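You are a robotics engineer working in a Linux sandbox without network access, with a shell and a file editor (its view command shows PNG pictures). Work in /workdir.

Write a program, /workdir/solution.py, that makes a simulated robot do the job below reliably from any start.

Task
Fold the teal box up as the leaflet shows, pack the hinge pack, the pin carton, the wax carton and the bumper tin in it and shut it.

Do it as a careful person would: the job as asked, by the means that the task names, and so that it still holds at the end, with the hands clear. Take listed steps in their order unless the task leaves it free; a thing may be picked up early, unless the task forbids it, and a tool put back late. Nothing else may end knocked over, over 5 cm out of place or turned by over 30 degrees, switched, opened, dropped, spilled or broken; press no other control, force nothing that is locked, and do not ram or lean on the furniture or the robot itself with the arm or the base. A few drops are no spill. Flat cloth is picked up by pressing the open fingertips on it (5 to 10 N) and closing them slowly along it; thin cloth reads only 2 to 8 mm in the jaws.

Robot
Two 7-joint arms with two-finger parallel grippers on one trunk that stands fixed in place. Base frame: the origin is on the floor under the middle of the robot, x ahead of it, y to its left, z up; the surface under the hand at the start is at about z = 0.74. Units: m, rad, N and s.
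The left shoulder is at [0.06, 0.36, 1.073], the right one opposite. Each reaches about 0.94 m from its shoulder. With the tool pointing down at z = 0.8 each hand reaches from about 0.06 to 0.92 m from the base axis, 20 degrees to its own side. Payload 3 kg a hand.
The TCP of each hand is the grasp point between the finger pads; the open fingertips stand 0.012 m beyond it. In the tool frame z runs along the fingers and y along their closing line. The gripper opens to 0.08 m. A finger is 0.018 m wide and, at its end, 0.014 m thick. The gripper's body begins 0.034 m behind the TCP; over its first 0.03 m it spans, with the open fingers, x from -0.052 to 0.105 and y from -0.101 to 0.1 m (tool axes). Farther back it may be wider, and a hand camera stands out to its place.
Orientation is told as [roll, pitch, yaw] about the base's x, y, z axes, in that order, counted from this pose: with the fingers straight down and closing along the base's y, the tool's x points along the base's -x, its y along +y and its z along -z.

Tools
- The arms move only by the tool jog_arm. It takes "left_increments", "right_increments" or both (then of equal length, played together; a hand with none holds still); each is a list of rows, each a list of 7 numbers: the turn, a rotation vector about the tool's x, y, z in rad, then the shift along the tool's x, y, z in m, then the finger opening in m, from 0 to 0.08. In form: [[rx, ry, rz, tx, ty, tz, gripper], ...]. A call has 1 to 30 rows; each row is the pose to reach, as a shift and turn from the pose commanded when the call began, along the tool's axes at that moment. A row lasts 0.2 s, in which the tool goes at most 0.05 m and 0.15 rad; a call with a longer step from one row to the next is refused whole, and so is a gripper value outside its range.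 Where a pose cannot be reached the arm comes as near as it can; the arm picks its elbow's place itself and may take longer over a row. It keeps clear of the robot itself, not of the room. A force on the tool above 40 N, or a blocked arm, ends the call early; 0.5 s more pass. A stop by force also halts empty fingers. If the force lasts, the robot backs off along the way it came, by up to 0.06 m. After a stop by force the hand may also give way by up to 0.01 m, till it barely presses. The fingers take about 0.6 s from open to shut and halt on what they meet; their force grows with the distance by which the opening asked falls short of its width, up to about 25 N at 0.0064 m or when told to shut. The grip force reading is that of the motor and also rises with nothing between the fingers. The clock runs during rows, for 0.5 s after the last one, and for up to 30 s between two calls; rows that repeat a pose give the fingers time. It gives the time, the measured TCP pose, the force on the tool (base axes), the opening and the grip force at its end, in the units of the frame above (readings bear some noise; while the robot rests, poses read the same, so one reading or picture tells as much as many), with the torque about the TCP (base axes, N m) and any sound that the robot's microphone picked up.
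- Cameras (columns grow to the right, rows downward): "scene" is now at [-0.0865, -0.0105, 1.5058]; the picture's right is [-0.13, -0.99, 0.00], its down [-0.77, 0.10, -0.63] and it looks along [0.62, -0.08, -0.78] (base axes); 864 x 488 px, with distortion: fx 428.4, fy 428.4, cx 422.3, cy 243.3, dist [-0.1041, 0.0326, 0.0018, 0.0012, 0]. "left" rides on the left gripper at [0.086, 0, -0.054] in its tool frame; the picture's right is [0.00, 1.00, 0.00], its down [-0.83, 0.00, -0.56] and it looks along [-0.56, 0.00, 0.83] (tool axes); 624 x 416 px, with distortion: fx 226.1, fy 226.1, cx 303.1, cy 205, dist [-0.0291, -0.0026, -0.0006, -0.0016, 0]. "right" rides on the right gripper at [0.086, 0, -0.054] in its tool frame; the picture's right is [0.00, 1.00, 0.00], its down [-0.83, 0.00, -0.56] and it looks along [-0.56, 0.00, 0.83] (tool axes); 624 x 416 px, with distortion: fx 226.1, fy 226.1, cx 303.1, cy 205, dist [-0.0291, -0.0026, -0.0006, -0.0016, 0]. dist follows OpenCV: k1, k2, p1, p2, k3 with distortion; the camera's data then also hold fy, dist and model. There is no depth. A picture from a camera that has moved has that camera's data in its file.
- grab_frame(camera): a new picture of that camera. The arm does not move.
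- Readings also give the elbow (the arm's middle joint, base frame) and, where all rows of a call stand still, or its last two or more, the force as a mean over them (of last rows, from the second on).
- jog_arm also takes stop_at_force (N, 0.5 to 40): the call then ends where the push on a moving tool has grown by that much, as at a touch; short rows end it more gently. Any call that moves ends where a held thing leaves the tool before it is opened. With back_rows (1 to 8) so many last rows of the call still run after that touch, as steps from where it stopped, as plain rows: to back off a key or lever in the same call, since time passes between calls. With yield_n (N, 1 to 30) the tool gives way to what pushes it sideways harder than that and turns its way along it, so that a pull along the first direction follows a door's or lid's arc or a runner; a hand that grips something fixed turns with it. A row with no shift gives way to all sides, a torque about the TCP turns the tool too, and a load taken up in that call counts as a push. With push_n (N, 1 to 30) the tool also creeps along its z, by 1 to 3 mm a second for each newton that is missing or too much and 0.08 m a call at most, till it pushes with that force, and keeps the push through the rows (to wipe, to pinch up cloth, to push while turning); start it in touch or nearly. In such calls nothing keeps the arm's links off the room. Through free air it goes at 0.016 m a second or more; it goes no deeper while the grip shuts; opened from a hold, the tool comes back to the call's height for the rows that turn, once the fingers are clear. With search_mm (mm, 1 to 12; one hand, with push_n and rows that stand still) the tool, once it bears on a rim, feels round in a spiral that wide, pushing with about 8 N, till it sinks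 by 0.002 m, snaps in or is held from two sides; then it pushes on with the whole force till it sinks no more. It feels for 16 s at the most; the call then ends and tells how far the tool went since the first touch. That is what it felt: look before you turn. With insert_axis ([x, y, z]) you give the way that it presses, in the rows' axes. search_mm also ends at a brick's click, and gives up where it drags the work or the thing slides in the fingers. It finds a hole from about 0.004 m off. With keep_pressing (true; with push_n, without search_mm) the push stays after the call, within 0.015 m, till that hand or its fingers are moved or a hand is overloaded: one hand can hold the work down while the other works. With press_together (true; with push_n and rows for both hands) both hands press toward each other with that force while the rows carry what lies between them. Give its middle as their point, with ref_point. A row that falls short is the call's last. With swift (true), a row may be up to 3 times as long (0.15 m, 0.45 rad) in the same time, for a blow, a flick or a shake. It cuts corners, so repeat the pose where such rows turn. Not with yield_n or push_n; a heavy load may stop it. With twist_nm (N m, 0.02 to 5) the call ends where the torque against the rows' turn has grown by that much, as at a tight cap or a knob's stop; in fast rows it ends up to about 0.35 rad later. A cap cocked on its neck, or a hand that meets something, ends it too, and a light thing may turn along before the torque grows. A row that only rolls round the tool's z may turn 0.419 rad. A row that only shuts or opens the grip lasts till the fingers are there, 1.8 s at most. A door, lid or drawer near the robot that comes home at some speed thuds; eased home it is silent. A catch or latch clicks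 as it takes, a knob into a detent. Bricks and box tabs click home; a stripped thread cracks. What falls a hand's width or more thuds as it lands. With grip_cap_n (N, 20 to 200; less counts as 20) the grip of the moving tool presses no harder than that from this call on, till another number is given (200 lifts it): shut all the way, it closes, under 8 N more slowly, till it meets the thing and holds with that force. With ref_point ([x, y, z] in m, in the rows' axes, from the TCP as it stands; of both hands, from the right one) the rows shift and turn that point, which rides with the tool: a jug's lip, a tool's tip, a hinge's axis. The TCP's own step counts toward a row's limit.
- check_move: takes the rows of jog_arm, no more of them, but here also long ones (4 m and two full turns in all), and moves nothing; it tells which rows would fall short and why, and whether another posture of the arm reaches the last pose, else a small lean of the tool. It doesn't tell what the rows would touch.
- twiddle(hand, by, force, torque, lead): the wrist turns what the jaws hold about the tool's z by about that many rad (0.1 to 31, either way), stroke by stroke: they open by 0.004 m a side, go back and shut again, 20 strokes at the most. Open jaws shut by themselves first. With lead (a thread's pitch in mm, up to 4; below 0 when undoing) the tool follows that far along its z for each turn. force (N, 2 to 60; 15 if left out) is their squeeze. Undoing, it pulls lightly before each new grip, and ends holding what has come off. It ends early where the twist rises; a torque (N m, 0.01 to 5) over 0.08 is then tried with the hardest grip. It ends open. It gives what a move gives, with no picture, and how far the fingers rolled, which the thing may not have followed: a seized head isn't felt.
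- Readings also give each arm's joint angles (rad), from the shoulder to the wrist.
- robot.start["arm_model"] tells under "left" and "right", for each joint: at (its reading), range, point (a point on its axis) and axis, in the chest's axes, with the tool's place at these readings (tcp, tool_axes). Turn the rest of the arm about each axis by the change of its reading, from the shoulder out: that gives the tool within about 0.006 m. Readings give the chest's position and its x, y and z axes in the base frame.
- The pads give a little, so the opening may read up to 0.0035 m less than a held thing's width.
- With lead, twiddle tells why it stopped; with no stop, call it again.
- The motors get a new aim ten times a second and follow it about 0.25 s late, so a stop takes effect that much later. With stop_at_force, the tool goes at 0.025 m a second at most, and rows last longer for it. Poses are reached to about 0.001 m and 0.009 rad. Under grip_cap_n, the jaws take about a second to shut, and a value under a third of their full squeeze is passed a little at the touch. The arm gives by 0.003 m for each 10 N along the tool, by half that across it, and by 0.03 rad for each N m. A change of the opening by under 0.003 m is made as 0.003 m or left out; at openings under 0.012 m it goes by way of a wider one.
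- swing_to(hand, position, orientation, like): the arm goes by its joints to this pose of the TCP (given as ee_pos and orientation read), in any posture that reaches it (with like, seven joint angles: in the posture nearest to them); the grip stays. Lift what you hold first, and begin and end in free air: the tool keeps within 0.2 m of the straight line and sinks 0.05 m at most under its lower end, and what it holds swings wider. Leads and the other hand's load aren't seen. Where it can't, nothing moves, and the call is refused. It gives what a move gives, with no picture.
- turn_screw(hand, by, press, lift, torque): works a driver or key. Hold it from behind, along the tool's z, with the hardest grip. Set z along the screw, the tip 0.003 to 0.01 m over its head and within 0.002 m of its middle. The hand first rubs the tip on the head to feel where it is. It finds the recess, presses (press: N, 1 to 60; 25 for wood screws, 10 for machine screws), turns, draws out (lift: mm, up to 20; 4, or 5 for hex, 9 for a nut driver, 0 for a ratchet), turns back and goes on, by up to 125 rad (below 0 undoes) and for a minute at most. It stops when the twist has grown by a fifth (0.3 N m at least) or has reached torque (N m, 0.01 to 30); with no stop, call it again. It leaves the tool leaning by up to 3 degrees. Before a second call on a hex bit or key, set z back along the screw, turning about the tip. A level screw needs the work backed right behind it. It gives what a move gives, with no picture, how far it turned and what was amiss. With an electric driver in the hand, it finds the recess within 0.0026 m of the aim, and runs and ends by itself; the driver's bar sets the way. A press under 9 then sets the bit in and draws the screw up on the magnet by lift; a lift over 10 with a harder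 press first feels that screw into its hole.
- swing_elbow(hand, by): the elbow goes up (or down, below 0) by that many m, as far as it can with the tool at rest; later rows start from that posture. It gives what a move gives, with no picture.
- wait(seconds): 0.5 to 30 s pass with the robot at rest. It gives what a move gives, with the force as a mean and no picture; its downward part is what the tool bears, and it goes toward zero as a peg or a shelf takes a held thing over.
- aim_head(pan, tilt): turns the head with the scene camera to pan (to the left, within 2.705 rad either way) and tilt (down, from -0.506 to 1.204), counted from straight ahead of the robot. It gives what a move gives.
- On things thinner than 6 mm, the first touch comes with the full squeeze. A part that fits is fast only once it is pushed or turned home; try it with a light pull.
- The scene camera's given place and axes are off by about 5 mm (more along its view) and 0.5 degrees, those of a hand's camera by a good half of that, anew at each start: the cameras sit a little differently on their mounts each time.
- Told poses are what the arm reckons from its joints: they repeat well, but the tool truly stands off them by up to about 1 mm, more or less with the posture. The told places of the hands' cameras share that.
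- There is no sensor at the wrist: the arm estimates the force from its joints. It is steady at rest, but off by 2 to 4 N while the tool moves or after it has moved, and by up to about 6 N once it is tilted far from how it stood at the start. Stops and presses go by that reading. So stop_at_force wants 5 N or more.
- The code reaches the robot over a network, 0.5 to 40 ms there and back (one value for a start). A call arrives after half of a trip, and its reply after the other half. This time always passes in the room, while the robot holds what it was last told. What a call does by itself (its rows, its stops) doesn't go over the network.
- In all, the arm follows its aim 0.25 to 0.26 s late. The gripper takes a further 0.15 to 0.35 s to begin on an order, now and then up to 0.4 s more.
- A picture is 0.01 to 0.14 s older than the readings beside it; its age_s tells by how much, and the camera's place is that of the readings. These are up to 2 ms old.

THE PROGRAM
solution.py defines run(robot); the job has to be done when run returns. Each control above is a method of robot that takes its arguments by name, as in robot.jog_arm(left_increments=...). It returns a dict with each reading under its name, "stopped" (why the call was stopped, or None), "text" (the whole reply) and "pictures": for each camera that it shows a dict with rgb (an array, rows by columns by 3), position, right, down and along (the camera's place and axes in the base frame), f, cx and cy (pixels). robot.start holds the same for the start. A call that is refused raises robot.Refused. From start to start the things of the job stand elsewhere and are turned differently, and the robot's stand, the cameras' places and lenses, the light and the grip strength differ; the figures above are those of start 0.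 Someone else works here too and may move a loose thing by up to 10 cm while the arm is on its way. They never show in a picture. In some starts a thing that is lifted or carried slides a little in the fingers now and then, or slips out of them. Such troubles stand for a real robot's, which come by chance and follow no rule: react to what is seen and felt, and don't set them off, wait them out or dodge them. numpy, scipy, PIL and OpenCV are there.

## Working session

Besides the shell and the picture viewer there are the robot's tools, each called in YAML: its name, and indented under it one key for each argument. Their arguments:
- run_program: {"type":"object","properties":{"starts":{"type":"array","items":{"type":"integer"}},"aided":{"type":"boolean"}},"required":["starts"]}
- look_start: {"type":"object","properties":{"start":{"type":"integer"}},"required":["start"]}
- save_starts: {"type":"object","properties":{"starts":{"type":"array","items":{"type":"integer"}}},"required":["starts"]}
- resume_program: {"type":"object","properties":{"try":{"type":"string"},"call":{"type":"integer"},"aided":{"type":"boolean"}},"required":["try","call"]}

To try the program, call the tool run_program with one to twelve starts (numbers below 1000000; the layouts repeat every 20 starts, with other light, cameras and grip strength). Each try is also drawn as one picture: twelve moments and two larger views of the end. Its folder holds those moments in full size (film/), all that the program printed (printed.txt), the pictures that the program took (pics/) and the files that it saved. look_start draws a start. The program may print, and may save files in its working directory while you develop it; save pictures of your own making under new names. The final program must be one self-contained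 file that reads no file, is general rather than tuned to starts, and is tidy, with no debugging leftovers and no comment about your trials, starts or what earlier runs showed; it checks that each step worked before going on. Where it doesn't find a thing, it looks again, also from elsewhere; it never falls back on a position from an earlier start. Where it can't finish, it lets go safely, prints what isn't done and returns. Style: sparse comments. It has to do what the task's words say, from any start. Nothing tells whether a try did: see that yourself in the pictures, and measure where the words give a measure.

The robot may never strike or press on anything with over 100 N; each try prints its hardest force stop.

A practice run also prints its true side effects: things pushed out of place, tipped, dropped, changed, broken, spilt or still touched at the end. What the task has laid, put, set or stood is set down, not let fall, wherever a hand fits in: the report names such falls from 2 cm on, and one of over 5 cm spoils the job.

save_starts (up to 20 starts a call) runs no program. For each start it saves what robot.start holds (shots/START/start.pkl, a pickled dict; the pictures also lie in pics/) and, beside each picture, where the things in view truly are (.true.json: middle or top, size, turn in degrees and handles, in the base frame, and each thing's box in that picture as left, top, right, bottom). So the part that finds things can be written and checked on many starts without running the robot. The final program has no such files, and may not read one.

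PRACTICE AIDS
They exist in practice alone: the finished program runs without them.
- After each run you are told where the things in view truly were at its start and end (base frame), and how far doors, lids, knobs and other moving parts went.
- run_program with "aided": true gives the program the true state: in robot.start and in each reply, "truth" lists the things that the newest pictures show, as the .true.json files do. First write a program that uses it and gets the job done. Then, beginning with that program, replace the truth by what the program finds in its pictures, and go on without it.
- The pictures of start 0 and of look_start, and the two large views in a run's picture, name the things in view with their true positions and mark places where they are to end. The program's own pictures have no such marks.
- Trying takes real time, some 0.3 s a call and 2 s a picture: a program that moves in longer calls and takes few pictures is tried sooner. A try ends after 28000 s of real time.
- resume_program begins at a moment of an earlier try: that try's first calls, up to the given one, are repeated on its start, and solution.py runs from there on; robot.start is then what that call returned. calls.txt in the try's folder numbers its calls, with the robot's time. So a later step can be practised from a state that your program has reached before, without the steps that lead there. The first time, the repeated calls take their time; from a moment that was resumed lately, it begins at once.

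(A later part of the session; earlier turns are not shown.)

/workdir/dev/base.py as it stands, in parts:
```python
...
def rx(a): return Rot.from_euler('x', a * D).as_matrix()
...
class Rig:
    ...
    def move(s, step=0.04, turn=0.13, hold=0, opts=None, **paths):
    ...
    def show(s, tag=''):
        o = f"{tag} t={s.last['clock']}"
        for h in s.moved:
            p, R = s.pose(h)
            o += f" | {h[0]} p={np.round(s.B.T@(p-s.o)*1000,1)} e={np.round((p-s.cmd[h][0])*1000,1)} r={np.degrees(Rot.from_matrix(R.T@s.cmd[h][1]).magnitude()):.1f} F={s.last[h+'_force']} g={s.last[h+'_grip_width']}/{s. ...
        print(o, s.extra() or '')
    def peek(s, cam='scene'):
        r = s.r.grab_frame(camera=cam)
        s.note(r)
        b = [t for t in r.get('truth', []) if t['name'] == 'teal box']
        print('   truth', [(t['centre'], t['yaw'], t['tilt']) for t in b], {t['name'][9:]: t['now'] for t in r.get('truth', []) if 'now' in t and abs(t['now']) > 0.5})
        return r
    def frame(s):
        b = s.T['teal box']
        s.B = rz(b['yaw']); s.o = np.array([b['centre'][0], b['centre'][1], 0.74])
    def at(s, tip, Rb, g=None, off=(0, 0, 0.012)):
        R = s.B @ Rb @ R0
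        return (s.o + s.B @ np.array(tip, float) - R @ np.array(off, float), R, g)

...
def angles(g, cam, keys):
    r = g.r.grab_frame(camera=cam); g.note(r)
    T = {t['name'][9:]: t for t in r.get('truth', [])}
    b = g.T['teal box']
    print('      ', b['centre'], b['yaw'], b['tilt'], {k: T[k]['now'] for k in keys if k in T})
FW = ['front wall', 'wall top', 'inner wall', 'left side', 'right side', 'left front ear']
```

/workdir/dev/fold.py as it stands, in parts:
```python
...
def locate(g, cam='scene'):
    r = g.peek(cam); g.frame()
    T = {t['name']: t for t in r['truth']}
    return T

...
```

resume_program:
  try: "030_start19"
  call: 177
  aided: true

```text
start 19: the program ran to its end; ended at 366 s after 28 calls; force stops 1, the hardest at 48 N; side effects: spares front is still touched; spares inner is still touched; spares roll is still touched; picture: runs/031_start19/film.png
truly, at the start (base frame, m): teal box middle [0.463, -0.129, 0.741], turned 2.0 degrees; hinge pack middle [0.762, -0.076, 0.75], turned -93.0 degrees; teal box inside top [0.463, -0.127, 0.743], turned 2.0 degrees; pin carton middle [0.67, 0.16, 0.75], turned -141.0 degrees; wax carton middle [0.761, 0.145, 0.749], turned -106.0 degrees; bumper tin middle [0.653, -0.069, 0.75], turned -151.0 degrees; leaflet middle [0.504, 0.347, 0.873], turned 2.0 degrees; teal box right lid wing middle [0.565, 0.096, 0.741], turned to 0.0 degrees (shut 90.0, open 0.0); teal box right front ear middle [0.588, -0.236, 0.741], turned to -0.0 degrees (shut 90.0, open 0.0); teal box lid flap middle [0.451, 0.19, 0.741], turned to 0.0 degrees (shut 90.0, open 0.0); teal box lid middle [0.455, 0.089, 0.741], turned to 0.0 degrees (shut 90.0, open 0.0); teal box inner wall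 middle [0.47, -0.295, 0.741], turned to -0.0 degrees (shut 90.0, open 0.0); teal box wall top middle [0.469, -0.268, 0.741], turned to -0.0 degrees (shut 90.0, open 0.0); teal box right back ear middle [0.58, -0.013, 0.741], turned to 0.0 degrees (shut 90.0, open 0.0); teal box front wall middle [0.467, -0.24, 0.741], turned to -0.0 degrees (shut 90.0, open 0.0); teal box right side middle [0.584, -0.124, 0.741], turned to 0.0 degrees (shut 90.0, open 0.0)
truly, at the end (base frame, m): teal box middle [0.473, -0.219, 0.741], turned 0.0 degrees; hinge pack middle [0.762, -0.076, 0.75], turned -93.0 degrees; teal box inside top [0.473, -0.217, 0.743], turned 0.0 degrees; wax carton middle [0.761, 0.145, 0.749], turned -106.0 degrees; bumper tin middle [0.653, -0.069, 0.75], turned -151.0 degrees; teal box inner wall middle [0.473, -0.29, 0.774], turned to 99.5 degrees (shut 90.0, open 0.0); teal box front wall middle [0.473, -0.306, 0.766], turned to 87.9 degrees (shut 90.0, open 0.0); teal box wall top middle [0.473, -0.304, 0.793], turned to 52.6 degrees (shut 90.0, open 0.0); teal box left front ear middle [0.405, -0.302, 0.767], turned to 89.4 degrees (shut 90.0, open 0.0); teal box left back ear middle [0.402, -0.13, 0.767], turned to 79.0 degrees (shut 90.0, open 0.0); teal box left side middle [0.375, -0.219, 0.766], turned to 87.7 degrees (shut 90.0, open 0.0); teal box right side middle [0.57, -0.218, 0.766], turned to 87.7 degrees (shut 90.0, open 0.0); teal box back wall middle [0.473, -0.107, 0.741], turned to -0.0 degrees (shut 90.0, open 0.0); teal box left lid wing middle [0.361, 0.002, 0.742], turned to 0.1 degrees (shut 90.0, open 0.0); teal box right back ear middle [0.543, -0.13, 0.767], turned to 78.9 degrees (shut 90.0, open 0.0); teal box lid middle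 [0.472, -0.001, 0.741], turned to -0.0 degrees (shut 90.0, open 0.0)
truly, parts that move: teal box right lid wing turns from 90 (shut) to 0 (open) degrees: 0 at the start, 0 to 0.1 on the way, 0.1 at the end; teal box right front ear turns from 90 (shut) to 0 (open) degrees: -0 at the start, -0 to -0 on the way, -0 at the end; teal box lid flap turns from 90 (shut) to 0 (open) degrees: 0 at the start, 0 to 0.5 on the way, 0.5 at the end; teal box lid turns from 90 (shut) to 0 (open) degrees: 0 at the start, -0.2 to 0.5 on the way, -0 at the end; teal box inner wall turns from 90 (shut) to 0 (open) degrees: -0 at the start, -0 to 125.5 on the way, 99.5 at the end; teal box wall top turns from 90 (shut) to 0 (open) degrees: -0 at the start, -0 to 72.4 on the way, 52.6 at the end; teal box right back ear turns from 90 (shut) to 0 (open) degrees: 0 at the start, 0 to 79.3 on the way, 78.9 at the end; teal box front wall turns from 90 (shut) to 0 (open) degrees: -0 at the start, -0 to 90.6 on the way, 87.9 at the end
```

```bash
cd /workdir && cat runs/031*/log.txt | sed 's/ front ear/FE/g; s/ back ear/BE/g'
```

```text
   truth [([0.474, -0.209, 0.742], 0.0, 0)] {'front wall': 90.6, 'inner wall': 121.3, 'wall top': 58.0, 'back wall': -1.0, 'right side': 87.9, 'rightBE': 79.1, 'leftBE': 79.2}
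SHORT left [-0.0006  0.0103  0.0752] 0.0358263511804236 ['left hand out of reach, approached as far as the arm can: row 5 (row 5: the arm would meet the other arm; short by 0.016 m and 0.035 rad)']
side t=353.1 | l p=[-111.7   74.8   48.3] e=[-0.7  0.7  2. ] r=0.2 F=[-3.5, 2.0, 7.2] g=0.0/28.9 
       [0.474, -0.208, 0.741] 0.0 0 {'front wall': 90.5, 'wall top': 60.0, 'inner wall': 119.5, 'left side': 88.0, 'right side': 88.0}
side t=354.1 | l p=[-111.2   74.8   48.2] e=[-3.2  0.7  1.9] r=0.3 F=[-7.9, 2.1, 8.9] g=0.0/28.9 
       [0.475, -0.209, 0.741] 0.0 0 {'front wall': 90.5, 'wall top': 60.1, 'inner wall': 119.4, 'left side': 88.1, 'right side': 88.0}
SHORT left [-0.0004  0.0006 -0.0324] 0.00590098933222691 ['left hand out of reach, approached as far as the arm can: row 3 (row 3: the arm would meet the other arm; short by 0.032 m and 0.0 rad)']
       [0.475, -0.208, 0.742] 0.0 0 {'front wall': 90.5, 'wall top': 60.1, 'inner wall': 119.3, 'left side': 88.1, 'right side': 88.0}
SHORT left [-0.2453  0.0006  0.0427] 0.00590098933222691 ['left hand out of reach, approached as far as the arm can: row 1 (row 1: the arm would meet the other arm; short by 0.037 m and 0.0 rad)']
SHORT left [-0.0586  0.0001  0.0105] 0.0014392656907870514 ['left hand out of reach, approached as far as the arm can: row 2 (row 2: the arm would meet the other arm; short by 0.004 m and 0.0 rad)']
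side t=357.0 | l p=[-129.3   74.7   89.1] e=[0. 0. 0.] r=0.0 F=[-0.4, -0.5, -2.1] g=0.0/28.6 ['left hand out of reach, approached as far as the arm can: row 2 (row 2: the arm would meet the other arm; short by 0.004 m and 0.0 rad)']
       [0.474, -0.208, 0.742] 0.0 0 {'front wall': 90.5, 'wall top': 60.2, 'inner wall': 119.3, 'left side': 88.1, 'right side': 88.0}
SHORT left [-0.0588  0.0001  0.0106] 0.0014630552063372455 ['left hand out of reach, approached as far as the arm can: row 2 (row 2: the arm would meet the other arm; short by 0.004 m and 0.0 rad)']
side t=358.0 | l p=[-129.3   74.7   89.1] e=[0. 0. 0.] r=0.0 F=[-0.4, -0.6, -2.2] g=0.0/28.5 ['left hand out of reach, approached as far as the arm can: row 2 (row 2: the arm would meet the other arm; short by 0.004 m and 0.0 rad)']
       [0.474, -0.208, 0.742] 0.0 0 {'front wall': 90.5, 'wall top': 60.2, 'inner wall': 119.3, 'left side': 88.1, 'right side': 88.0}
SHORT left [-0.2583  0.0006 -0.0322] 0.00590098933222691 ['left hand out of reach, approached as far as the arm can: row 1 (row 1: the arm would meet the other arm; short by 0.037 m and 0.0 rad)']
       [0.474, -0.208, 0.742] 0.0 0 {'front wall': 90.5, 'wall top': 60.2, 'inner wall': 119.3, 'left side': 88.1, 'right side': 88.0}
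gap t=360.6 | r p=[  1.5 -81.5  19.6] e=[1.5 1.5 3.6] r=0.9 F=[0.8, -3.3, 21.8] g=0.0135/1.9 
       [0.474, -0.208, 0.741] 0.0 0 {'front wall': 90.6, 'wall top': 68.6, 'inner wall': 106.6, 'left side': 88.3, 'right side': 88.3}
press t=362.2 | r p=[  1.6 -81.5  19.5] e=[1.6 1.5 6.5] r=0.9 F=[-1.5, -1.2, 29.3] g=0.0135/1.9 
       [0.474, -0.208, 0.741] 0.0 0 {'front wall': 90.5, 'wall top': 68.7, 'inner wall': 106.5, 'left side': 88.3, 'right side': 88.3}
press t=363.8 | r p=[  1.6 -81.5  19.5] e=[1.6 1.5 9.5] r=0.9 F=[-3.4, -2.1, 39.4] g=0.0134/1.9 
       [0.474, -0.208, 0.741] 0.0 0 {'front wall': 90.5, 'wall top': 68.8, 'inner wall': 106.5, 'left side': 88.3, 'right side': 88.3}
STOPPED stopped in row 2 (right hand): the force on the tool passed its limit at 48 N (the readings are from after the stop); the commanded pose is now the measured one
shut t=364.8 | r p=[  1.7 -81.3  19.3] e=[0. 0. 0.] r=0.0 F=[0.0, 0.2, 0.7] g=0.0092/37.3 
       [0.475, -0.207, 0.742] 0.0 0 {'front wall': 89.9, 'wall top': 72.4, 'inner wall': 107.8, 'left side': 88.5, 'right side': 88.5}
open t=366.2 | r p=[  0.5 -83.5  21.8] e=[ 0.5 -0.5 -0.2] r=0.5 F=[0.1, 0.0, -0.6] g=0.0304/0.7 
       [0.473, -0.219, 0.741] 0.0 0 {'front wall': 87.9, 'wall top': 52.6, 'inner wall': 99.5, 'left side': 87.7, 'right side': 87.7, 'leftFE': 89.4}
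```

```bash
cd /workdir && cat dev/base.py dev/fold.py > solution.py; cat >> solution.py <<'EOF'

def run(robot):
    g = Rig(robot); g.moved = ['right']; g.peek('right'); g.frame(); at = g.at
    g.grip['right'] = 0.0
    def G(z, dv=0, gap=None):
        return at((0, -0.083 + dv, z), I, gap)
    for k in range(4):
        g.move(right=[G(0.001, 0, 0.012)], hold=4); g.show('gap'); angles(g, 'right', FW)
        g.move(right=[G(0.001, 0, 0)], hold=4); g.show('shut'); angles(g, 'right', FW)
    g.move(right=[G(0.01, 0, 0.03)], hold=3); g.show('open'); angles(g, 'right', FW)
EOF
```

```text
(no output)
```

resume_program:
  try: "030_start19"
  call: 177
  aided: true

```text
start 19: the program ran to its end; ended at 358 s after 19 calls; force stops 0; side effects: spares inner is still touched; spares roll is still touched; picture: runs/032_start19/film.png
truly, at the start (base frame, m): teal box middle [0.463, -0.129, 0.741], turned 2.0 degrees; hinge pack middle [0.762, -0.076, 0.75], turned -93.0 degrees; teal box inside top [0.463, -0.127, 0.743], turned 2.0 degrees; pin carton middle [0.67, 0.16, 0.75], turned -141.0 degrees; wax carton middle [0.761, 0.145, 0.749], turned -106.0 degrees; bumper tin middle [0.653, -0.069, 0.75], turned -151.0 degrees; leaflet middle [0.504, 0.347, 0.873], turned 2.0 degrees; teal box right lid wing middle [0.565, 0.096, 0.741], turned to 0.0 degrees (shut 90.0, open 0.0); teal box right front ear middle [0.588, -0.236, 0.741], turned to -0.0 degrees (shut 90.0, open 0.0); teal box lid flap middle [0.451, 0.19, 0.741], turned to 0.0 degrees (shut 90.0, open 0.0); teal box lid middle [0.455, 0.089, 0.741], turned to 0.0 degrees (shut 90.0, open 0.0); teal box inner wall middle [0.47, -0.295, 0.741], turned to -0.0 degrees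 (shut 90.0, open 0.0); teal box wall top middle [0.469, -0.268, 0.741], turned to -0.0 degrees (shut 90.0, open 0.0); teal box right back ear middle [0.58, -0.013, 0.741], turned to 0.0 degrees (shut 90.0, open 0.0); teal box front wall middle [0.467, -0.24, 0.741], turned to -0.0 degrees (shut 90.0, open 0.0); teal box right side middle [0.584, -0.124, 0.741], turned to 0.0 degrees (shut 90.0, open 0.0)
truly, at the end (base frame, m): teal box middle [0.473, -0.209, 0.741], turned 0.0 degrees; hinge pack middle [0.762, -0.076, 0.75], turned -93.0 degrees; teal box inside top [0.473, -0.207, 0.743], turned 0.0 degrees; wax carton middle [0.761, 0.145, 0.749], turned -106.0 degrees; bumper tin middle [0.653, -0.069, 0.75], turned -151.0 degrees; teal box front wall middle [0.474, -0.295, 0.766], turned to 90.5 degrees (shut 90.0, open 0.0); teal box inner wall middle [0.474, -0.283, 0.771], turned to 105.1 degrees (shut 90.0, open 0.0); teal box lid middle [0.473, 0.008, 0.742], turned to -0.0 degrees (shut 90.0, open 0.0); teal box wall top middle [0.474, -0.292, 0.792], turned to 59.7 degrees (shut 90.0, open 0.0); teal box back wall middle [0.473, -0.098, 0.742], turned to 0.0 degrees (shut 90.0, open 0.0); teal box right lid wing middle [0.584, 0.012, 0.742], turned to 0.1 degrees (shut 90.0, open 0.0); teal box left lid wing middle [0.362, 0.011, 0.742], turned to 0.1 degrees (shut 90.0, open 0.0); teal box right back ear middle [0.544, -0.12, 0.767], turned to 78.9 degrees (shut 90.0, open 0.0); teal box lid flap middle [0.473, 0.11, 0.742], turned to 0.4 degrees (shut 90.0, open 0.0); teal box right side middle [0.571, -0.209, 0.766], turned to 87.9 degrees (shut 90.0, open 0.0); teal box left back ear middle [0.403, -0.121, 0.767], turned to 79.0 degrees (shut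 90.0, open 0.0)
truly, parts that move: teal box right lid wing turns from 90 (shut) to 0 (open) degrees: 0 at the start, 0 to 0.1 on the way, 0.1 at the end; teal box right front ear turns from 90 (shut) to 0 (open) degrees: -0 at the start, -0 to -0 on the way, -0 at the end; teal box lid flap turns from 90 (shut) to 0 (open) degrees: 0 at the start, 0 to 0.4 on the way, 0.4 at the end; teal box lid turns from 90 (shut) to 0 (open) degrees: 0 at the start, 0 to 0.5 on the way, -0 at the end; teal box inner wall turns from 90 (shut) to 0 (open) degrees: -0 at the start, -0 to 121.4 on the way, 105.1 at the end; teal box wall top turns from 90 (shut) to 0 (open) degrees: -0 at the start, -0 to 71 on the way, 59.7 at the end; teal box right back ear turns from 90 (shut) to 0 (open) degrees: 0 at the start, 0 to 79.1 on the way, 78.9 at the end; teal box front wall turns from 90 (shut) to 0 (open) degrees: -0 at the start, -0 to 90.6 on the way, 90.5 at the end
```

```bash
cd /workdir && cat runs/032*/log.txt | sed 's/ front ear/FE/g; s/ back ear/BE/g'
```

```text
   truth [([0.474, -0.209, 0.742], 0.0, 0)] {'front wall': 90.6, 'inner wall': 121.3, 'wall top': 58.0, 'back wall': -1.0, 'right side': 87.9, 'rightBE': 79.1, 'leftBE': 79.2}
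gap t=341.8 | r p=[  1.2 -82.1  19.5] e=[1.2 0.9 6.5] r=0.5 F=[-0.7, -2.6, 30.9] g=0.0137/6.6 
       [0.474, -0.209, 0.741] 0.0 0 {'front wall': 89.8, 'wall top': 70.2, 'inner wall': 104.0, 'right side': 88.3}
shut t=343.6 | r p=[  1.  -83.4  19.4] e=[ 1.  -0.4  6.4] r=0.4 F=[0.3, -6.4, 32.5] g=0.0092/27.6 
       [0.474, -0.209, 0.742] 0.0 0 {'front wall': 90.0, 'wall top': 71.0, 'inner wall': 109.2, 'right side': 88.4}
gap t=346.3 | r p=[  1.6 -83.6  20.2] e=[ 1.6 -0.6  7.2] r=0.5 F=[-1.0, -1.4, 3.3] g=0.0133/0.5 
       [0.474, -0.209, 0.742] 0.0 0 {'front wall': 90.0, 'wall top': 64.6, 'inner wall': 112.1, 'right side': 88.1}
shut t=348.3 | r p=[  1.5 -83.6  20.2] e=[ 1.5 -0.6  7.2] r=0.6 F=[-1.4, -1.6, 6.4] g=0.0091/37.4 
       [0.474, -0.209, 0.742] 0.0 0 {'front wall': 90.2, 'wall top': 65.1, 'inner wall': 114.8, 'right side': 88.1}
gap t=349.9 | r p=[  1.5 -83.3  20.4] e=[ 1.5 -0.3  7.4] r=0.4 F=[-0.6, -1.5, 3.6] g=0.0123/1.7 
       [0.474, -0.21, 0.741] 0.0 0 {'front wall': 89.9, 'wall top': 62.9, 'inner wall': 112.8, 'right side': 88.0}
shut t=351.8 | r p=[  1.3 -83.2  20.2] e=[ 1.3 -0.2  7.2] r=0.6 F=[-1.9, -0.7, 4.6] g=0.009/37.0 
       [0.474, -0.208, 0.742] 0.0 0 {'front wall': 90.3, 'wall top': 63.4, 'inner wall': 116.4, 'right side': 88.1}
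gap t=354.3 | r p=[  1.2 -83.1  20.8] e=[ 1.2 -0.1  7.8] r=0.6 F=[-0.3, -0.6, 1.6] g=0.0123/1.0 
       [0.474, -0.21, 0.742] 0.0 0 {'front wall': 90.1, 'wall top': 59.0, 'inner wall': 116.3, 'left side': 87.8, 'right side': 87.8}
shut t=356.3 | r p=[  0.9 -83.2  20.7] e=[ 0.9 -0.2  7.7] r=0.6 F=[-0.1, -1.0, -0.4] g=0.009/36.6 
       [0.474, -0.209, 0.742] 0.0 0 {'front wall': 90.5, 'wall top': 60.4, 'inner wall': 119.1, 'right side': 87.9}
open t=357.6 | r p=[  0.5 -82.3  20.7] e=[ 0.5  0.7 -1.3] r=0.4 F=[1.1, -1.8, 6.8] g=0.0302/0.4 
       [0.473, -0.209, 0.741] 0.0 0 {'front wall': 90.5, 'wall top': 59.7, 'inner wall': 105.1, 'right side': 87.9}
```

```bash
cd /workdir && cat dev/base.py dev/fold.py > solution.py; cat >> solution.py <<'EOF'

def run(robot):
    g = Rig(robot); g.moved = ['right']; g.peek('left'); g.frame(); at = g.at
    g.grip['right'] = 0.04; g.grip['left'] = 0.064
    g.cmd['left'] = (g.cmd['left'][0] - [0, -0.0006, 0.0051], g.cmd['left'][1])
    for gap, z in ((0.058, 0.035), (0.058, 0.032)):
        g.move(left=[at((0, 0.092, z), L, gap)], step=0.003, hold=1); g.show('ears'); angles(g, 'left', FW)
    def F(v, z, lean, gap=0.04):
        return at((0, v, z), rx(lean), gap, off=(0, gap / 2, 0.012))
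    for w in [(-0.09, 0.066, 30), (-0.07, 0.063, 30), (-0.057, 0.057, 30), (-0.054, 0.045, 20), (-0.052, 0.036, 10)]:
        ok = g.move(right=[F(*w)], step=0.008, turn=0.06)
    g.show('fork'); angles(g, 'right', FW)
    for gap, z in ((0.032, 0.03), (0.024, 0.025), (0.016, 0.02), (0.012, 0.015)):
        g.move(right=[at((0, -0.0885 + gap / 2, z), rx(0), gap)], step=0.003, hold=2); g.show('close'); angles(g, 'right', FW)
    for z in (0.008, 0.005, 0.002, 0.0):
        g.move(right=[at((0, -0.083, z), I)], step=0.002); g.show('palm'); angles(g, 'right', FW)
    g.move(right=[(None, None, 0)], hold=4); g.show('shut'); angles(g, 'right', FW)
    g.move(right=[at((0, -0.083, 0.008), I, 0.03)], hold=2); g.show('open'); angles(g, 'right', FW)
EOF
```

```text
(no output)
```

resume_program:
  try: "028_start19"
  call: 135
  aided: true

```text
start 19: the program ran to its end; ended at 305 s after 31 calls; force stops 0; side effects: spares inner is still touched; spares right back ear is still touched; spares left back ear is still touched; spares roll is still touched; picture: runs/033_start19/film.png
truly, at the start (base frame, m): teal box middle [0.463, -0.129, 0.741], turned 2.0 degrees; hinge pack middle [0.762, -0.076, 0.75], turned -93.0 degrees; teal box inside top [0.463, -0.127, 0.743], turned 2.0 degrees; pin carton middle [0.67, 0.16, 0.75], turned -141.0 degrees; wax carton middle [0.761, 0.145, 0.749], turned -106.0 degrees; bumper tin middle [0.653, -0.069, 0.75], turned -151.0 degrees; leaflet middle [0.504, 0.347, 0.873], turned 2.0 degrees; teal box right lid wing middle [0.565, 0.096, 0.741], turned to 0.0 degrees (shut 90.0, open 0.0); teal box right front ear middle [0.588, -0.236, 0.741], turned to -0.0 degrees (shut 90.0, open 0.0);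 teal box lid flap middle [0.451, 0.19, 0.741], turned to 0.0 degrees (shut 90.0, open 0.0); teal box lid middle [0.455, 0.089, 0.741], turned to 0.0 degrees (shut 90.0, open 0.0); teal box inner wall middle [0.47, -0.295, 0.741], turned to -0.0 degrees (shut 90.0, open 0.0); teal box wall top middle [0.469, -0.268, 0.741], turned to -0.0 degrees (shut 90.0, open 0.0); teal box right back ear middle [0.58, -0.013, 0.741], turned to 0.0 degrees (shut 90.0, open 0.0); teal box front wall middle [0.467, -0.24, 0.741], turned to -0.0 degrees (shut 90.0, open 0.0); teal box right side middle [0.584, -0.124, 0.741], turned to 0.0 degrees (shut 90.0, open 0.0)
truly, at the end (base frame, m): teal box middle [0.473, -0.208, 0.741], turned -1.0 degrees; teal box inside top [0.473, -0.206, 0.743], turned -1.0 degrees; pin carton middle [0.67, 0.16, 0.75], turned -141.0 degrees; bumper tin middle [0.653, -0.069, 0.75], turned -151.0 degrees; teal box front wall middle [0.472, -0.295, 0.766], turned to 89.2 degrees (shut 90.0, open 0.0); teal box inner wall middle [0.472, -0.281, 0.773], turned to 111.1 degrees (shut 90.0, open 0.0); teal box wall top middle [0.472, -0.293, 0.793], turned to 46.6 degrees (shut 90.0, open 0.0); teal box back wall middle [0.475, -0.097, 0.741], turned to 0.0 degrees (shut 90.0, open 0.0); teal box right front ear middle [0.54, -0.292, 0.768], turned to 89.5 degrees (shut 90.0, open 0.0); teal box left front ear middle [0.405, -0.29, 0.765], turned to 89.6 degrees (shut 90.0, open 0.0); teal box left back ear middle [0.405, -0.117, 0.765], turned to 76.7 degrees (shut 90.0, open 0.0); teal box right back ear middle [0.545, -0.119, 0.767], turned to 75.2 degrees (shut 90.0, open 0.0); teal box right side middle [0.571, -0.209, 0.766], turned to 86.9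 degrees (shut 90.0, open 0.0); teal box left side middle [0.377, -0.207, 0.766], turned to 91.9 degrees (shut 90.0, open 0.0); teal box lid middle [0.476, 0.009, 0.741], turned to -0.0 degrees (shut 90.0, open 0.0); teal box right lid wing middle [0.587, 0.011, 0.742], turned to 0.0 degrees (shut 90.0, open 0.0)
truly, parts that move: teal box right lid wing turns from 90 (shut) to 0 (open) degrees: 0 at the start, 0 to 0 on the way, 0 at the end; teal box right front ear turns from 90 (shut) to 0 (open) degrees: -0 at the start, -0 to 90 on the way, 89.5 at the end; teal box lid flap turns from 90 (shut) to 0 (open) degrees: 0 at the start, 0 to 0 on the way, 0 at the end; teal box lid turns from 90 (shut) to 0 (open) degrees: 0 at the start, 0 to 0 on the way, -0 at the end; teal box inner wall turns from 90 (shut) to 0 (open) degrees: -0 at the start, -0 to 128.6 on the way, 111.1 at the end; teal box wall top turns from 90 (shut) to 0 (open) degrees: -0 at the start, -0 to 58.9 on the way, 46.6 at the end; teal box right back ear turns from 90 (shut) to 0 (open) degrees: 0 at the start, 0 to 80.9 on the way, 75.2 at the end; teal box front wall turns from 90 (shut) to 0 (open) degrees: -0 at the start, -0 to 90.5 on the way, 89.2 at the end
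```

```bash
cd /workdir && cat runs/033*/log.txt | sed 's/ front ear/FE/g; s/ back ear/BE/g'
```

```text
   truth [([0.475, -0.204, 0.741], 0.0, 0)] {'inner wall': 48.3, 'wall top': 8.2, 'leftBE': 80.0, 'rightBE': 79.9, 'front wall': 32.3, 'rightFE': 79.9, 'leftFE': 79.9, 'left side': 86.4}
ears t=282.8 | l p=[ 0.1 92.2 49.8] e=[0.1 0.2 2.8] r=0.3 F=[-0.7, 2.2, 6.1] g=0.0567/0.1 
       [0.473, -0.204, 0.741] 0.0 0 {'front wall': 31.1, 'wall top': 8.2, 'inner wall': 48.3, 'right side': 86.7, 'leftFE': 88.1}
ears t=283.8 | l p=[ 0.1 91.9 49.4] e=[ 0.1 -0.1  5.4] r=0.3 F=[-1.6, 2.6, 11.1] g=0.0568/0.1 
       [0.473, -0.204, 0.741] 0.0 0 {'front wall': 31.1, 'wall top': 8.2, 'inner wall': 48.3, 'right side': 86.8, 'leftFE': 88.1}
fork t=291.2 | r p=[  0.9 -73.9  45.4] e=[ 0.9 -0.1  1.1] r=0.2 F=[0.2, -2.2, 3.7] g=0.0399/0.1 
       [0.473, -0.204, 0.741] 0.0 0 {'front wall': 89.7, 'wall top': 17.4, 'inner wall': 106.1, 'left side': 92.0, 'right side': 87.1, 'leftFE': 89.8}
close t=292.9 | r p=[  0.8 -72.   42.7] e=[0.8 0.5 0.7] r=0.0 F=[1.1, -1.9, 3.2] g=0.0322/1.5 
       [0.473, -0.204, 0.741] 0.0 0 {'front wall': 90.2, 'wall top': 17.0, 'inner wall': 117.3, 'left side': 92.0, 'right side': 87.0, 'leftFE': 89.8}
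close t=294.5 | r p=[  1.  -75.6  39.3] e=[1.  0.9 2.3] r=0.3 F=[0.9, 1.1, 7.8] g=0.0229/2.1 
       [0.473, -0.203, 0.741] 0.0 0 {'front wall': 90.4, 'wall top': 20.4, 'inner wall': 128.6, 'left side': 92.0, 'right side': 86.8, 'leftFE': 89.9}
close t=296.3 | r p=[  1.2 -79.1  34.7] e=[1.2 1.4 2.7] r=0.2 F=[1.4, 3.6, 7.0] g=0.0163/3.1 
       [0.473, -0.203, 0.741] 0.0 0 {'front wall': 90.5, 'wall top': 38.9, 'inner wall': 125.1, 'left side': 92.0, 'right side': 87.3, 'leftFE': 90.0}
STOPPED stopped in row 2 (right hand): the held thing left the tool; the commanded pose is now the measured one
close t=297.5 | r p=[  1.2 -81.9  30.9] e=[0. 0. 0.] r=0.0 F=[0.3, -2.7, -0.6] g=0.0135/5.1 
       [0.473, -0.205, 0.742] -1.0 0 {'front wall': 90.5, 'wall top': 47.8, 'inner wall': 123.0, 'left side': 91.6, 'right side': 87.5, 'leftFE': 90.0}
palm t=299.3 | r p=[  1.3 -82.3  23. ] e=[1.3 0.7 3. ] r=0.3 F=[0.3, -0.9, 6.5] g=0.0131/4.8 
       [0.473, -0.205, 0.741] 0.0 0 {'front wall': 90.5, 'wall top': 50.7, 'inner wall': 122.6, 'left side': 91.6, 'right side': 87.5, 'leftFE': 90.0}
palm t=300.3 | r p=[  1.5 -82.3  21.3] e=[1.5 0.7 4.3] r=0.3 F=[-0.2, -0.6, 10.9] g=0.013/3.9 
       [0.473, -0.205, 0.741] 0.0 0 {'front wall': 90.5, 'wall top': 51.8, 'inner wall': 122.0, 'left side': 91.6, 'right side': 87.6, 'leftFE': 90.0}
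palm t=301.3 | r p=[  1.6 -82.3  21.1] e=[1.6 0.7 7.1] r=0.4 F=[-2.4, -1.4, 19.0] g=0.013/3.7 
       [0.473, -0.205, 0.741] 0.0 0 {'front wall': 90.4, 'wall top': 52.7, 'inner wall': 121.2, 'left side': 91.6, 'right side': 87.6, 'leftFE': 89.9}
palm t=302.1 | r p=[  1.6 -82.3  21.1] e=[1.6 0.7 9.1] r=0.5 F=[-4.1, -1.7, 24.9] g=0.013/3.6 
       [0.473, -0.205, 0.741] 0.0 0 {'front wall': 90.4, 'wall top': 53.9, 'inner wall': 120.2, 'left side': 91.6, 'right side': 87.7, 'leftFE': 89.9}
shut t=303.9 | r p=[  1.9 -83.4  20.6] e=[ 1.9 -0.4  8.6] r=0.5 F=[-4.0, -3.8, 23.6] g=0.009/25.2 
       [0.473, -0.204, 0.742] 0.0 0 {'front wall': 90.5, 'wall top': 58.9, 'inner wall': 120.5, 'left side': 91.7, 'right side': 87.8, 'leftFE': 90.0}
open t=305.1 | r p=[  0.8 -82.1  21.8] e=[0.8 0.9 1.8] r=0.2 F=[0.8, 0.5, 4.9] g=0.0302/0.5 
       [0.473, -0.208, 0.741] -1.0 0 {'front wall': 89.2, 'wall top': 46.6, 'inner wall': 111.1, 'left side': 91.9, 'right side': 86.9, 'leftFE': 89.6}
```

```bash
cd /workdir && cat >> dev/fold.py <<'EOF'

def hold_side(g, s=1, v=0.05, lean=20):
    at = g.at; R = rx(-lean) @ L
    g.move(left=[at((s * 0.1, v + 0.02, 0.09), R, 0.04), at((s * 0.1, v, 0.018), R), at((s * 0.0965, v, 0.018), R)])
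    g.move(left=[(None, None, 0)], hold=3)
    g.move(left=[at((s * 0.0962, v, 0.014), R)], step=0.002); g.show('hold')

def front2(g, u=0.03, gap=0.04):
    at = g.at
    def O(a, b, lean, r=0.036):
        B = np.array([-0.0865 - 0.0491 * np.cos(a * D), 0.0015 + 0.0491 * np.sin(a * D)]); c = (a + b) * D
        p = B + r * np.array([-np.cos(c), np.sin(c)]) - 0.0015 * np.array([np.sin(c), np.cos(c)])
        return at((u, p[0], p[1]), rx(lean), gap, off=(0, gap / 2 + 0.014, 0.012))
    def F(v, z, lean, gap=gap):
        return at((u, v, z), rx(lean), gap, off=(0, gap / 2, 0.012))
    p, R, _ = O(-8, 0, 90)
    g.move(right=[(p + [0, -0.06, 0.15], R, gap), (p + [0, -0.06, 0], R, gap), (p, R, gap)])
    g.move(right=[O(a, 0, np.interp(a, [20, 90], [90, 45])) for a in np.linspace(0, 90, 13)], step=0.015); g.show('wall'); angles(g, 'right', FW)
    for b in (25, 45, 60):
        g.move(right=[O(90, b, 45 - b / 4)], step=0.005); g.show('b%d' % b); angles(g, 'right', FW)
    for v, z in ((-0.06, 0.06), (-0.057, 0.056), (-0.056, 0.052), (-0.056, 0.048), (-0.056, 0.044)):
        g.move(right=[F(v - 0.008, z + 0.003, 30), F(v, z + 0.002, 30), F(v - 0.008, z + 0.001, 30), F(v, z, 30)], step=0.004); g.show('wiggle'); angles(g, 'right', FW)
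EOF
cat dev/base.py dev/fold.py > solution.py; cat >> solution.py <<'EOF'

def run(robot):
    g = Rig(robot); g.moved = ['left']; locate(g); at = g.at
    g.move(right=[at((0.03, -0.3, 0.15), H, 0.04)])
    hold_side(g); angles(g, 'left', FW)
    front2(g)
EOF
```

```text
(no output)
```

resume_program:
  try: "021_start19"
  call: 107
  aided: true

```text
start 19: the program ran to its end; ended at 275 s after 25 calls; force stops 0; side effects: spares inner is still touched; spares right side is still touched; picture: runs/034_start19/film.png
truly, at the start (base frame, m): teal box middle [0.463, -0.129, 0.741], turned 2.0 degrees; hinge pack middle [0.762, -0.076, 0.75], turned -93.0 degrees; teal box inside top [0.463, -0.127, 0.743], turned 2.0 degrees; pin carton middle [0.67, 0.16, 0.75], turned -141.0 degrees; wax carton middle [0.761, 0.145, 0.749], turned -106.0 degrees; bumper tin middle [0.653, -0.069, 0.75], turned -151.0 degrees; leaflet middle [0.504, 0.347, 0.873], turned 2.0 degrees; teal box right lid wing middle [0.565, 0.096, 0.741], turned to 0.0 degrees (shut 90.0, open 0.0); teal box right front ear middle [0.588, -0.236, 0.741], turned to -0.0 degrees (shut 90.0, open 0.0); teal box lid flap middle [0.451, 0.19, 0.741], turned to 0.0 degrees (shut 90.0, open 0.0); teal box lid middle [0.455, 0.089, 0.741], turned to 0.0 degrees (shut 90.0, open 0.0); teal box inner wall middle [0.47, -0.295, 0.741], turned to -0.0 degrees (shut 90.0, open 0.0); teal box wall top middle [0.469, -0.268, 0.741], turned to -0.0 degrees (shut 90.0, open 0.0); teal box right back ear middle [0.58, -0.013, 0.741], turned to 0.0 degrees (shut 90.0, open 0.0); teal box front wall middle [0.467, -0.24, 0.741], turned to -0.0 degrees (shut 90.0, open 0.0);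 teal box right side middle [0.584, -0.124, 0.741], turned to 0.0 degrees (shut 90.0, open 0.0)
truly, at the end (base frame, m): teal box middle [0.476, -0.204, 0.741], turned 0.0 degrees; hinge pack middle [0.762, -0.076, 0.75], turned -93.0 degrees; teal box inside top [0.476, -0.203, 0.743], turned 0.0 degrees; pin carton middle [0.67, 0.16, 0.75], turned -141.0 degrees; wax carton middle [0.761, 0.145, 0.749], turned -106.0 degrees; bumper tin middle [0.653, -0.069, 0.75], turned -151.0 degrees; teal box wall top middle [0.476, -0.287, 0.79], turned to 94.1 degrees (shut 90.0, open 0.0); teal box front wall middle [0.476, -0.291, 0.766], turned to 90.6 degrees (shut 90.0, open 0.0); teal box inner wall middle [0.476, -0.26, 0.785], turned to 8.2 degrees (shut 90.0, open 0.0); teal box right back ear middle [0.545, -0.116, 0.766], turned to 79.5 degrees (shut 90.0, open 0.0); teal box right side middle [0.572, -0.204, 0.766], turned to 90.0 degrees (shut 90.0, open 0.0); teal box left front ear middle [0.408, -0.286, 0.766], turned to 93.7 degrees (shut 90.0, open 0.0); teal box back wall middle [0.475, -0.093, 0.741], turned to 0.0 degrees (shut 90.0, open 0.0); teal box left side middle [0.379, -0.205, 0.766], turned to 90.0 degrees (shut 90.0, open 0.0); teal box right lid wing middle [0.586, 0.017, 0.742], turned to 0.2 degrees (shut 90.0, open 0.0); teal box left back ear middle [0.406, -0.116, 0.766], turned to 79.5 degrees (shut 90.0, open 0.0)
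truly, parts that move: teal box right lid wing turns from 90 (shut) to 0 (open) degrees: 0 at the start, 0 to 0.2 on the way, 0.2 at the end; teal box right front ear turns from 90 (shut) to 0 (open) degrees: -0 at the start, -0 to 101.9 on the way, 93.9 at the end; teal box lid flap turns from 90 (shut) to 0 (open) degrees: 0 at the start, 0 to 0 on the way, -0 at the end; teal box lid turns from 90 (shut) to 0 (open) degrees: 0 at the start, 0 to 0 on the way, -0 at the end; teal box inner wall turns from 90 (shut) to 0 (open) degrees: -0 at the start, -0 to 13.7 on the way, 8.2 at the end; teal box wall top turns from 90 (shut) to 0 (open) degrees: -0 at the start, -0.2 to 94.1 on the way, 94.1 at the end; teal box right back ear turns from 90 (shut) to 0 (open) degrees: 0 at the start, 0 to 79.5 on the way, 79.5 at the end; teal box front wall turns from 90 (shut) to 0 (open) degrees: -0 at the start, -0 to 91.1 on the way, 90.6 at the end
```

```bash
cd /workdir && cat runs/034*/log.txt | sed 's/ front ear/FE/g; s/ back ear/BE/g'; tail -4 runs/034*/calls.txt
```

```text
   truth [([0.475, -0.204, 0.742], 0.0, 0)] {'rightFE': 79.9, 'leftFE': 79.9, 'right side': 80.1, 'left side': 81.0}
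hold t=251.7 | l p=[97.2 54.7 28.4] e=[1.  0.6 3.1] r=0.3 F=[1.1, -0.6, 6.4] g=0.0029/36.9 
       [0.475, -0.205, 0.741] 0.0 0 {'front wall': 0.0, 'inner wall': 0.0, 'left side': 80.8, 'right side': 89.8}
wall t=257.3 | r p=[  28.6 -120.2   71.5] e=[-1.4  0.3  0.5] r=0.4 F=[0.3, -3.3, -1.7] g=0.0396/0.1 
       [0.476, -0.204, 0.743] 0.0 1 {'front wall': 85.8, 'wall top': 6.1, 'inner wall': 5.2, 'right side': 90.0, 'leftFE': 88.5}
b25 t=258.5 | r p=[  29.2 -107.7   72.4] e=[-0.8 -1.   0.5] r=0.3 F=[-0.8, -5.8, -0.6] g=0.0394/0.1 
       [0.476, -0.204, 0.742] 0.0 0 {'front wall': 90.6, 'wall top': 12.9, 'inner wall': 10.1, 'right side': 89.9, 'leftFE': 92.0}
b45 t=259.6 | r p=[ 29.  -98.8  69.6] e=[-1.  -1.8  1.4] r=0.1 F=[-0.6, -7.5, 0.4] g=0.0393/0.2 
       [0.476, -0.203, 0.742] 0.0 0 {'front wall': 90.9, 'wall top': 28.0, 'inner wall': 12.7, 'left side': 78.3, 'right side': 89.8, 'leftFE': 94.8}
b60 t=260.6 | r p=[ 29.  -92.8  65.3] e=[-1.  -1.3  2. ] r=0.3 F=[-0.5, -7.6, 2.7] g=0.0394/0.1 
       [0.476, -0.203, 0.741] 0.0 0 {'front wall': 91.0, 'wall top': 41.5, 'inner wall': 13.7, 'left side': 79.2, 'right side': 89.8, 'leftFE': 97.7}
wiggle t=263.2 | r p=[ 29.8 -85.8  62.3] e=[-0.2 -2.5  1.9] r=0.2 F=[-1.2, -7.7, 4.3] g=0.0394/0.0 
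       [0.476, -0.202, 0.741] 0.0 0 {'front wall': 91.1, 'wall top': 55.2, 'inner wall': 11.3, 'left side': 81.6, 'right side': 89.5, 'leftFE': 100.5}
wiggle t=266.0 | r p=[ 29.5 -82.4  58.4] e=[-0.5 -2.1  2. ] r=0.1 F=[0.6, -7.0, 6.1] g=0.0396/0.0 
       [0.476, -0.202, 0.741] 0.0 0 {'front wall': 90.8, 'wall top': 67.9, 'inner wall': 10.3, 'left side': 84.4, 'right side': 89.6, 'leftFE': 102.2}
wiggle t=268.8 | r p=[ 30.  -80.4  54.2] e=[ 0.  -1.1  1.8] r=0.0 F=[-1.5, -5.1, 4.4] g=0.0398/0.2 
       [0.476, -0.203, 0.741] 0.0 0 {'front wall': 90.6, 'wall top': 78.4, 'inner wall': 9.1, 'left side': 87.1, 'right side': 89.7, 'leftFE': 102.8}
wiggle t=271.8 | r p=[ 29.9 -79.4  49.8] e=[-0.1 -0.1  1.4] r=0.0 F=[0.8, -4.4, 2.8] g=0.0399/0.4 
       [0.476, -0.203, 0.741] 0.0 0 {'front wall': 90.5, 'wall top': 88.1, 'inner wall': 8.1, 'left side': 89.3, 'right side': 89.7, 'leftFE': 95.7}
wiggle t=274.8 | r p=[ 29.8 -79.7  46.3] e=[-0.2 -0.4  1.9] r=0.1 F=[0.8, -4.1, 3.9] g=0.0399/0.2 
       [0.476, -0.204, 0.741] 0.0 0 {'front wall': 90.6, 'wall top': 94.1, 'inner wall': 8.3, 'left side': 90.0, 'right side': 90.0, 'leftFE': 93.7}
129 271.8 s jog_arm
130 271.8 s grab_frame
131 274.8 s jog_arm
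132 274.8 s grab_frame
```

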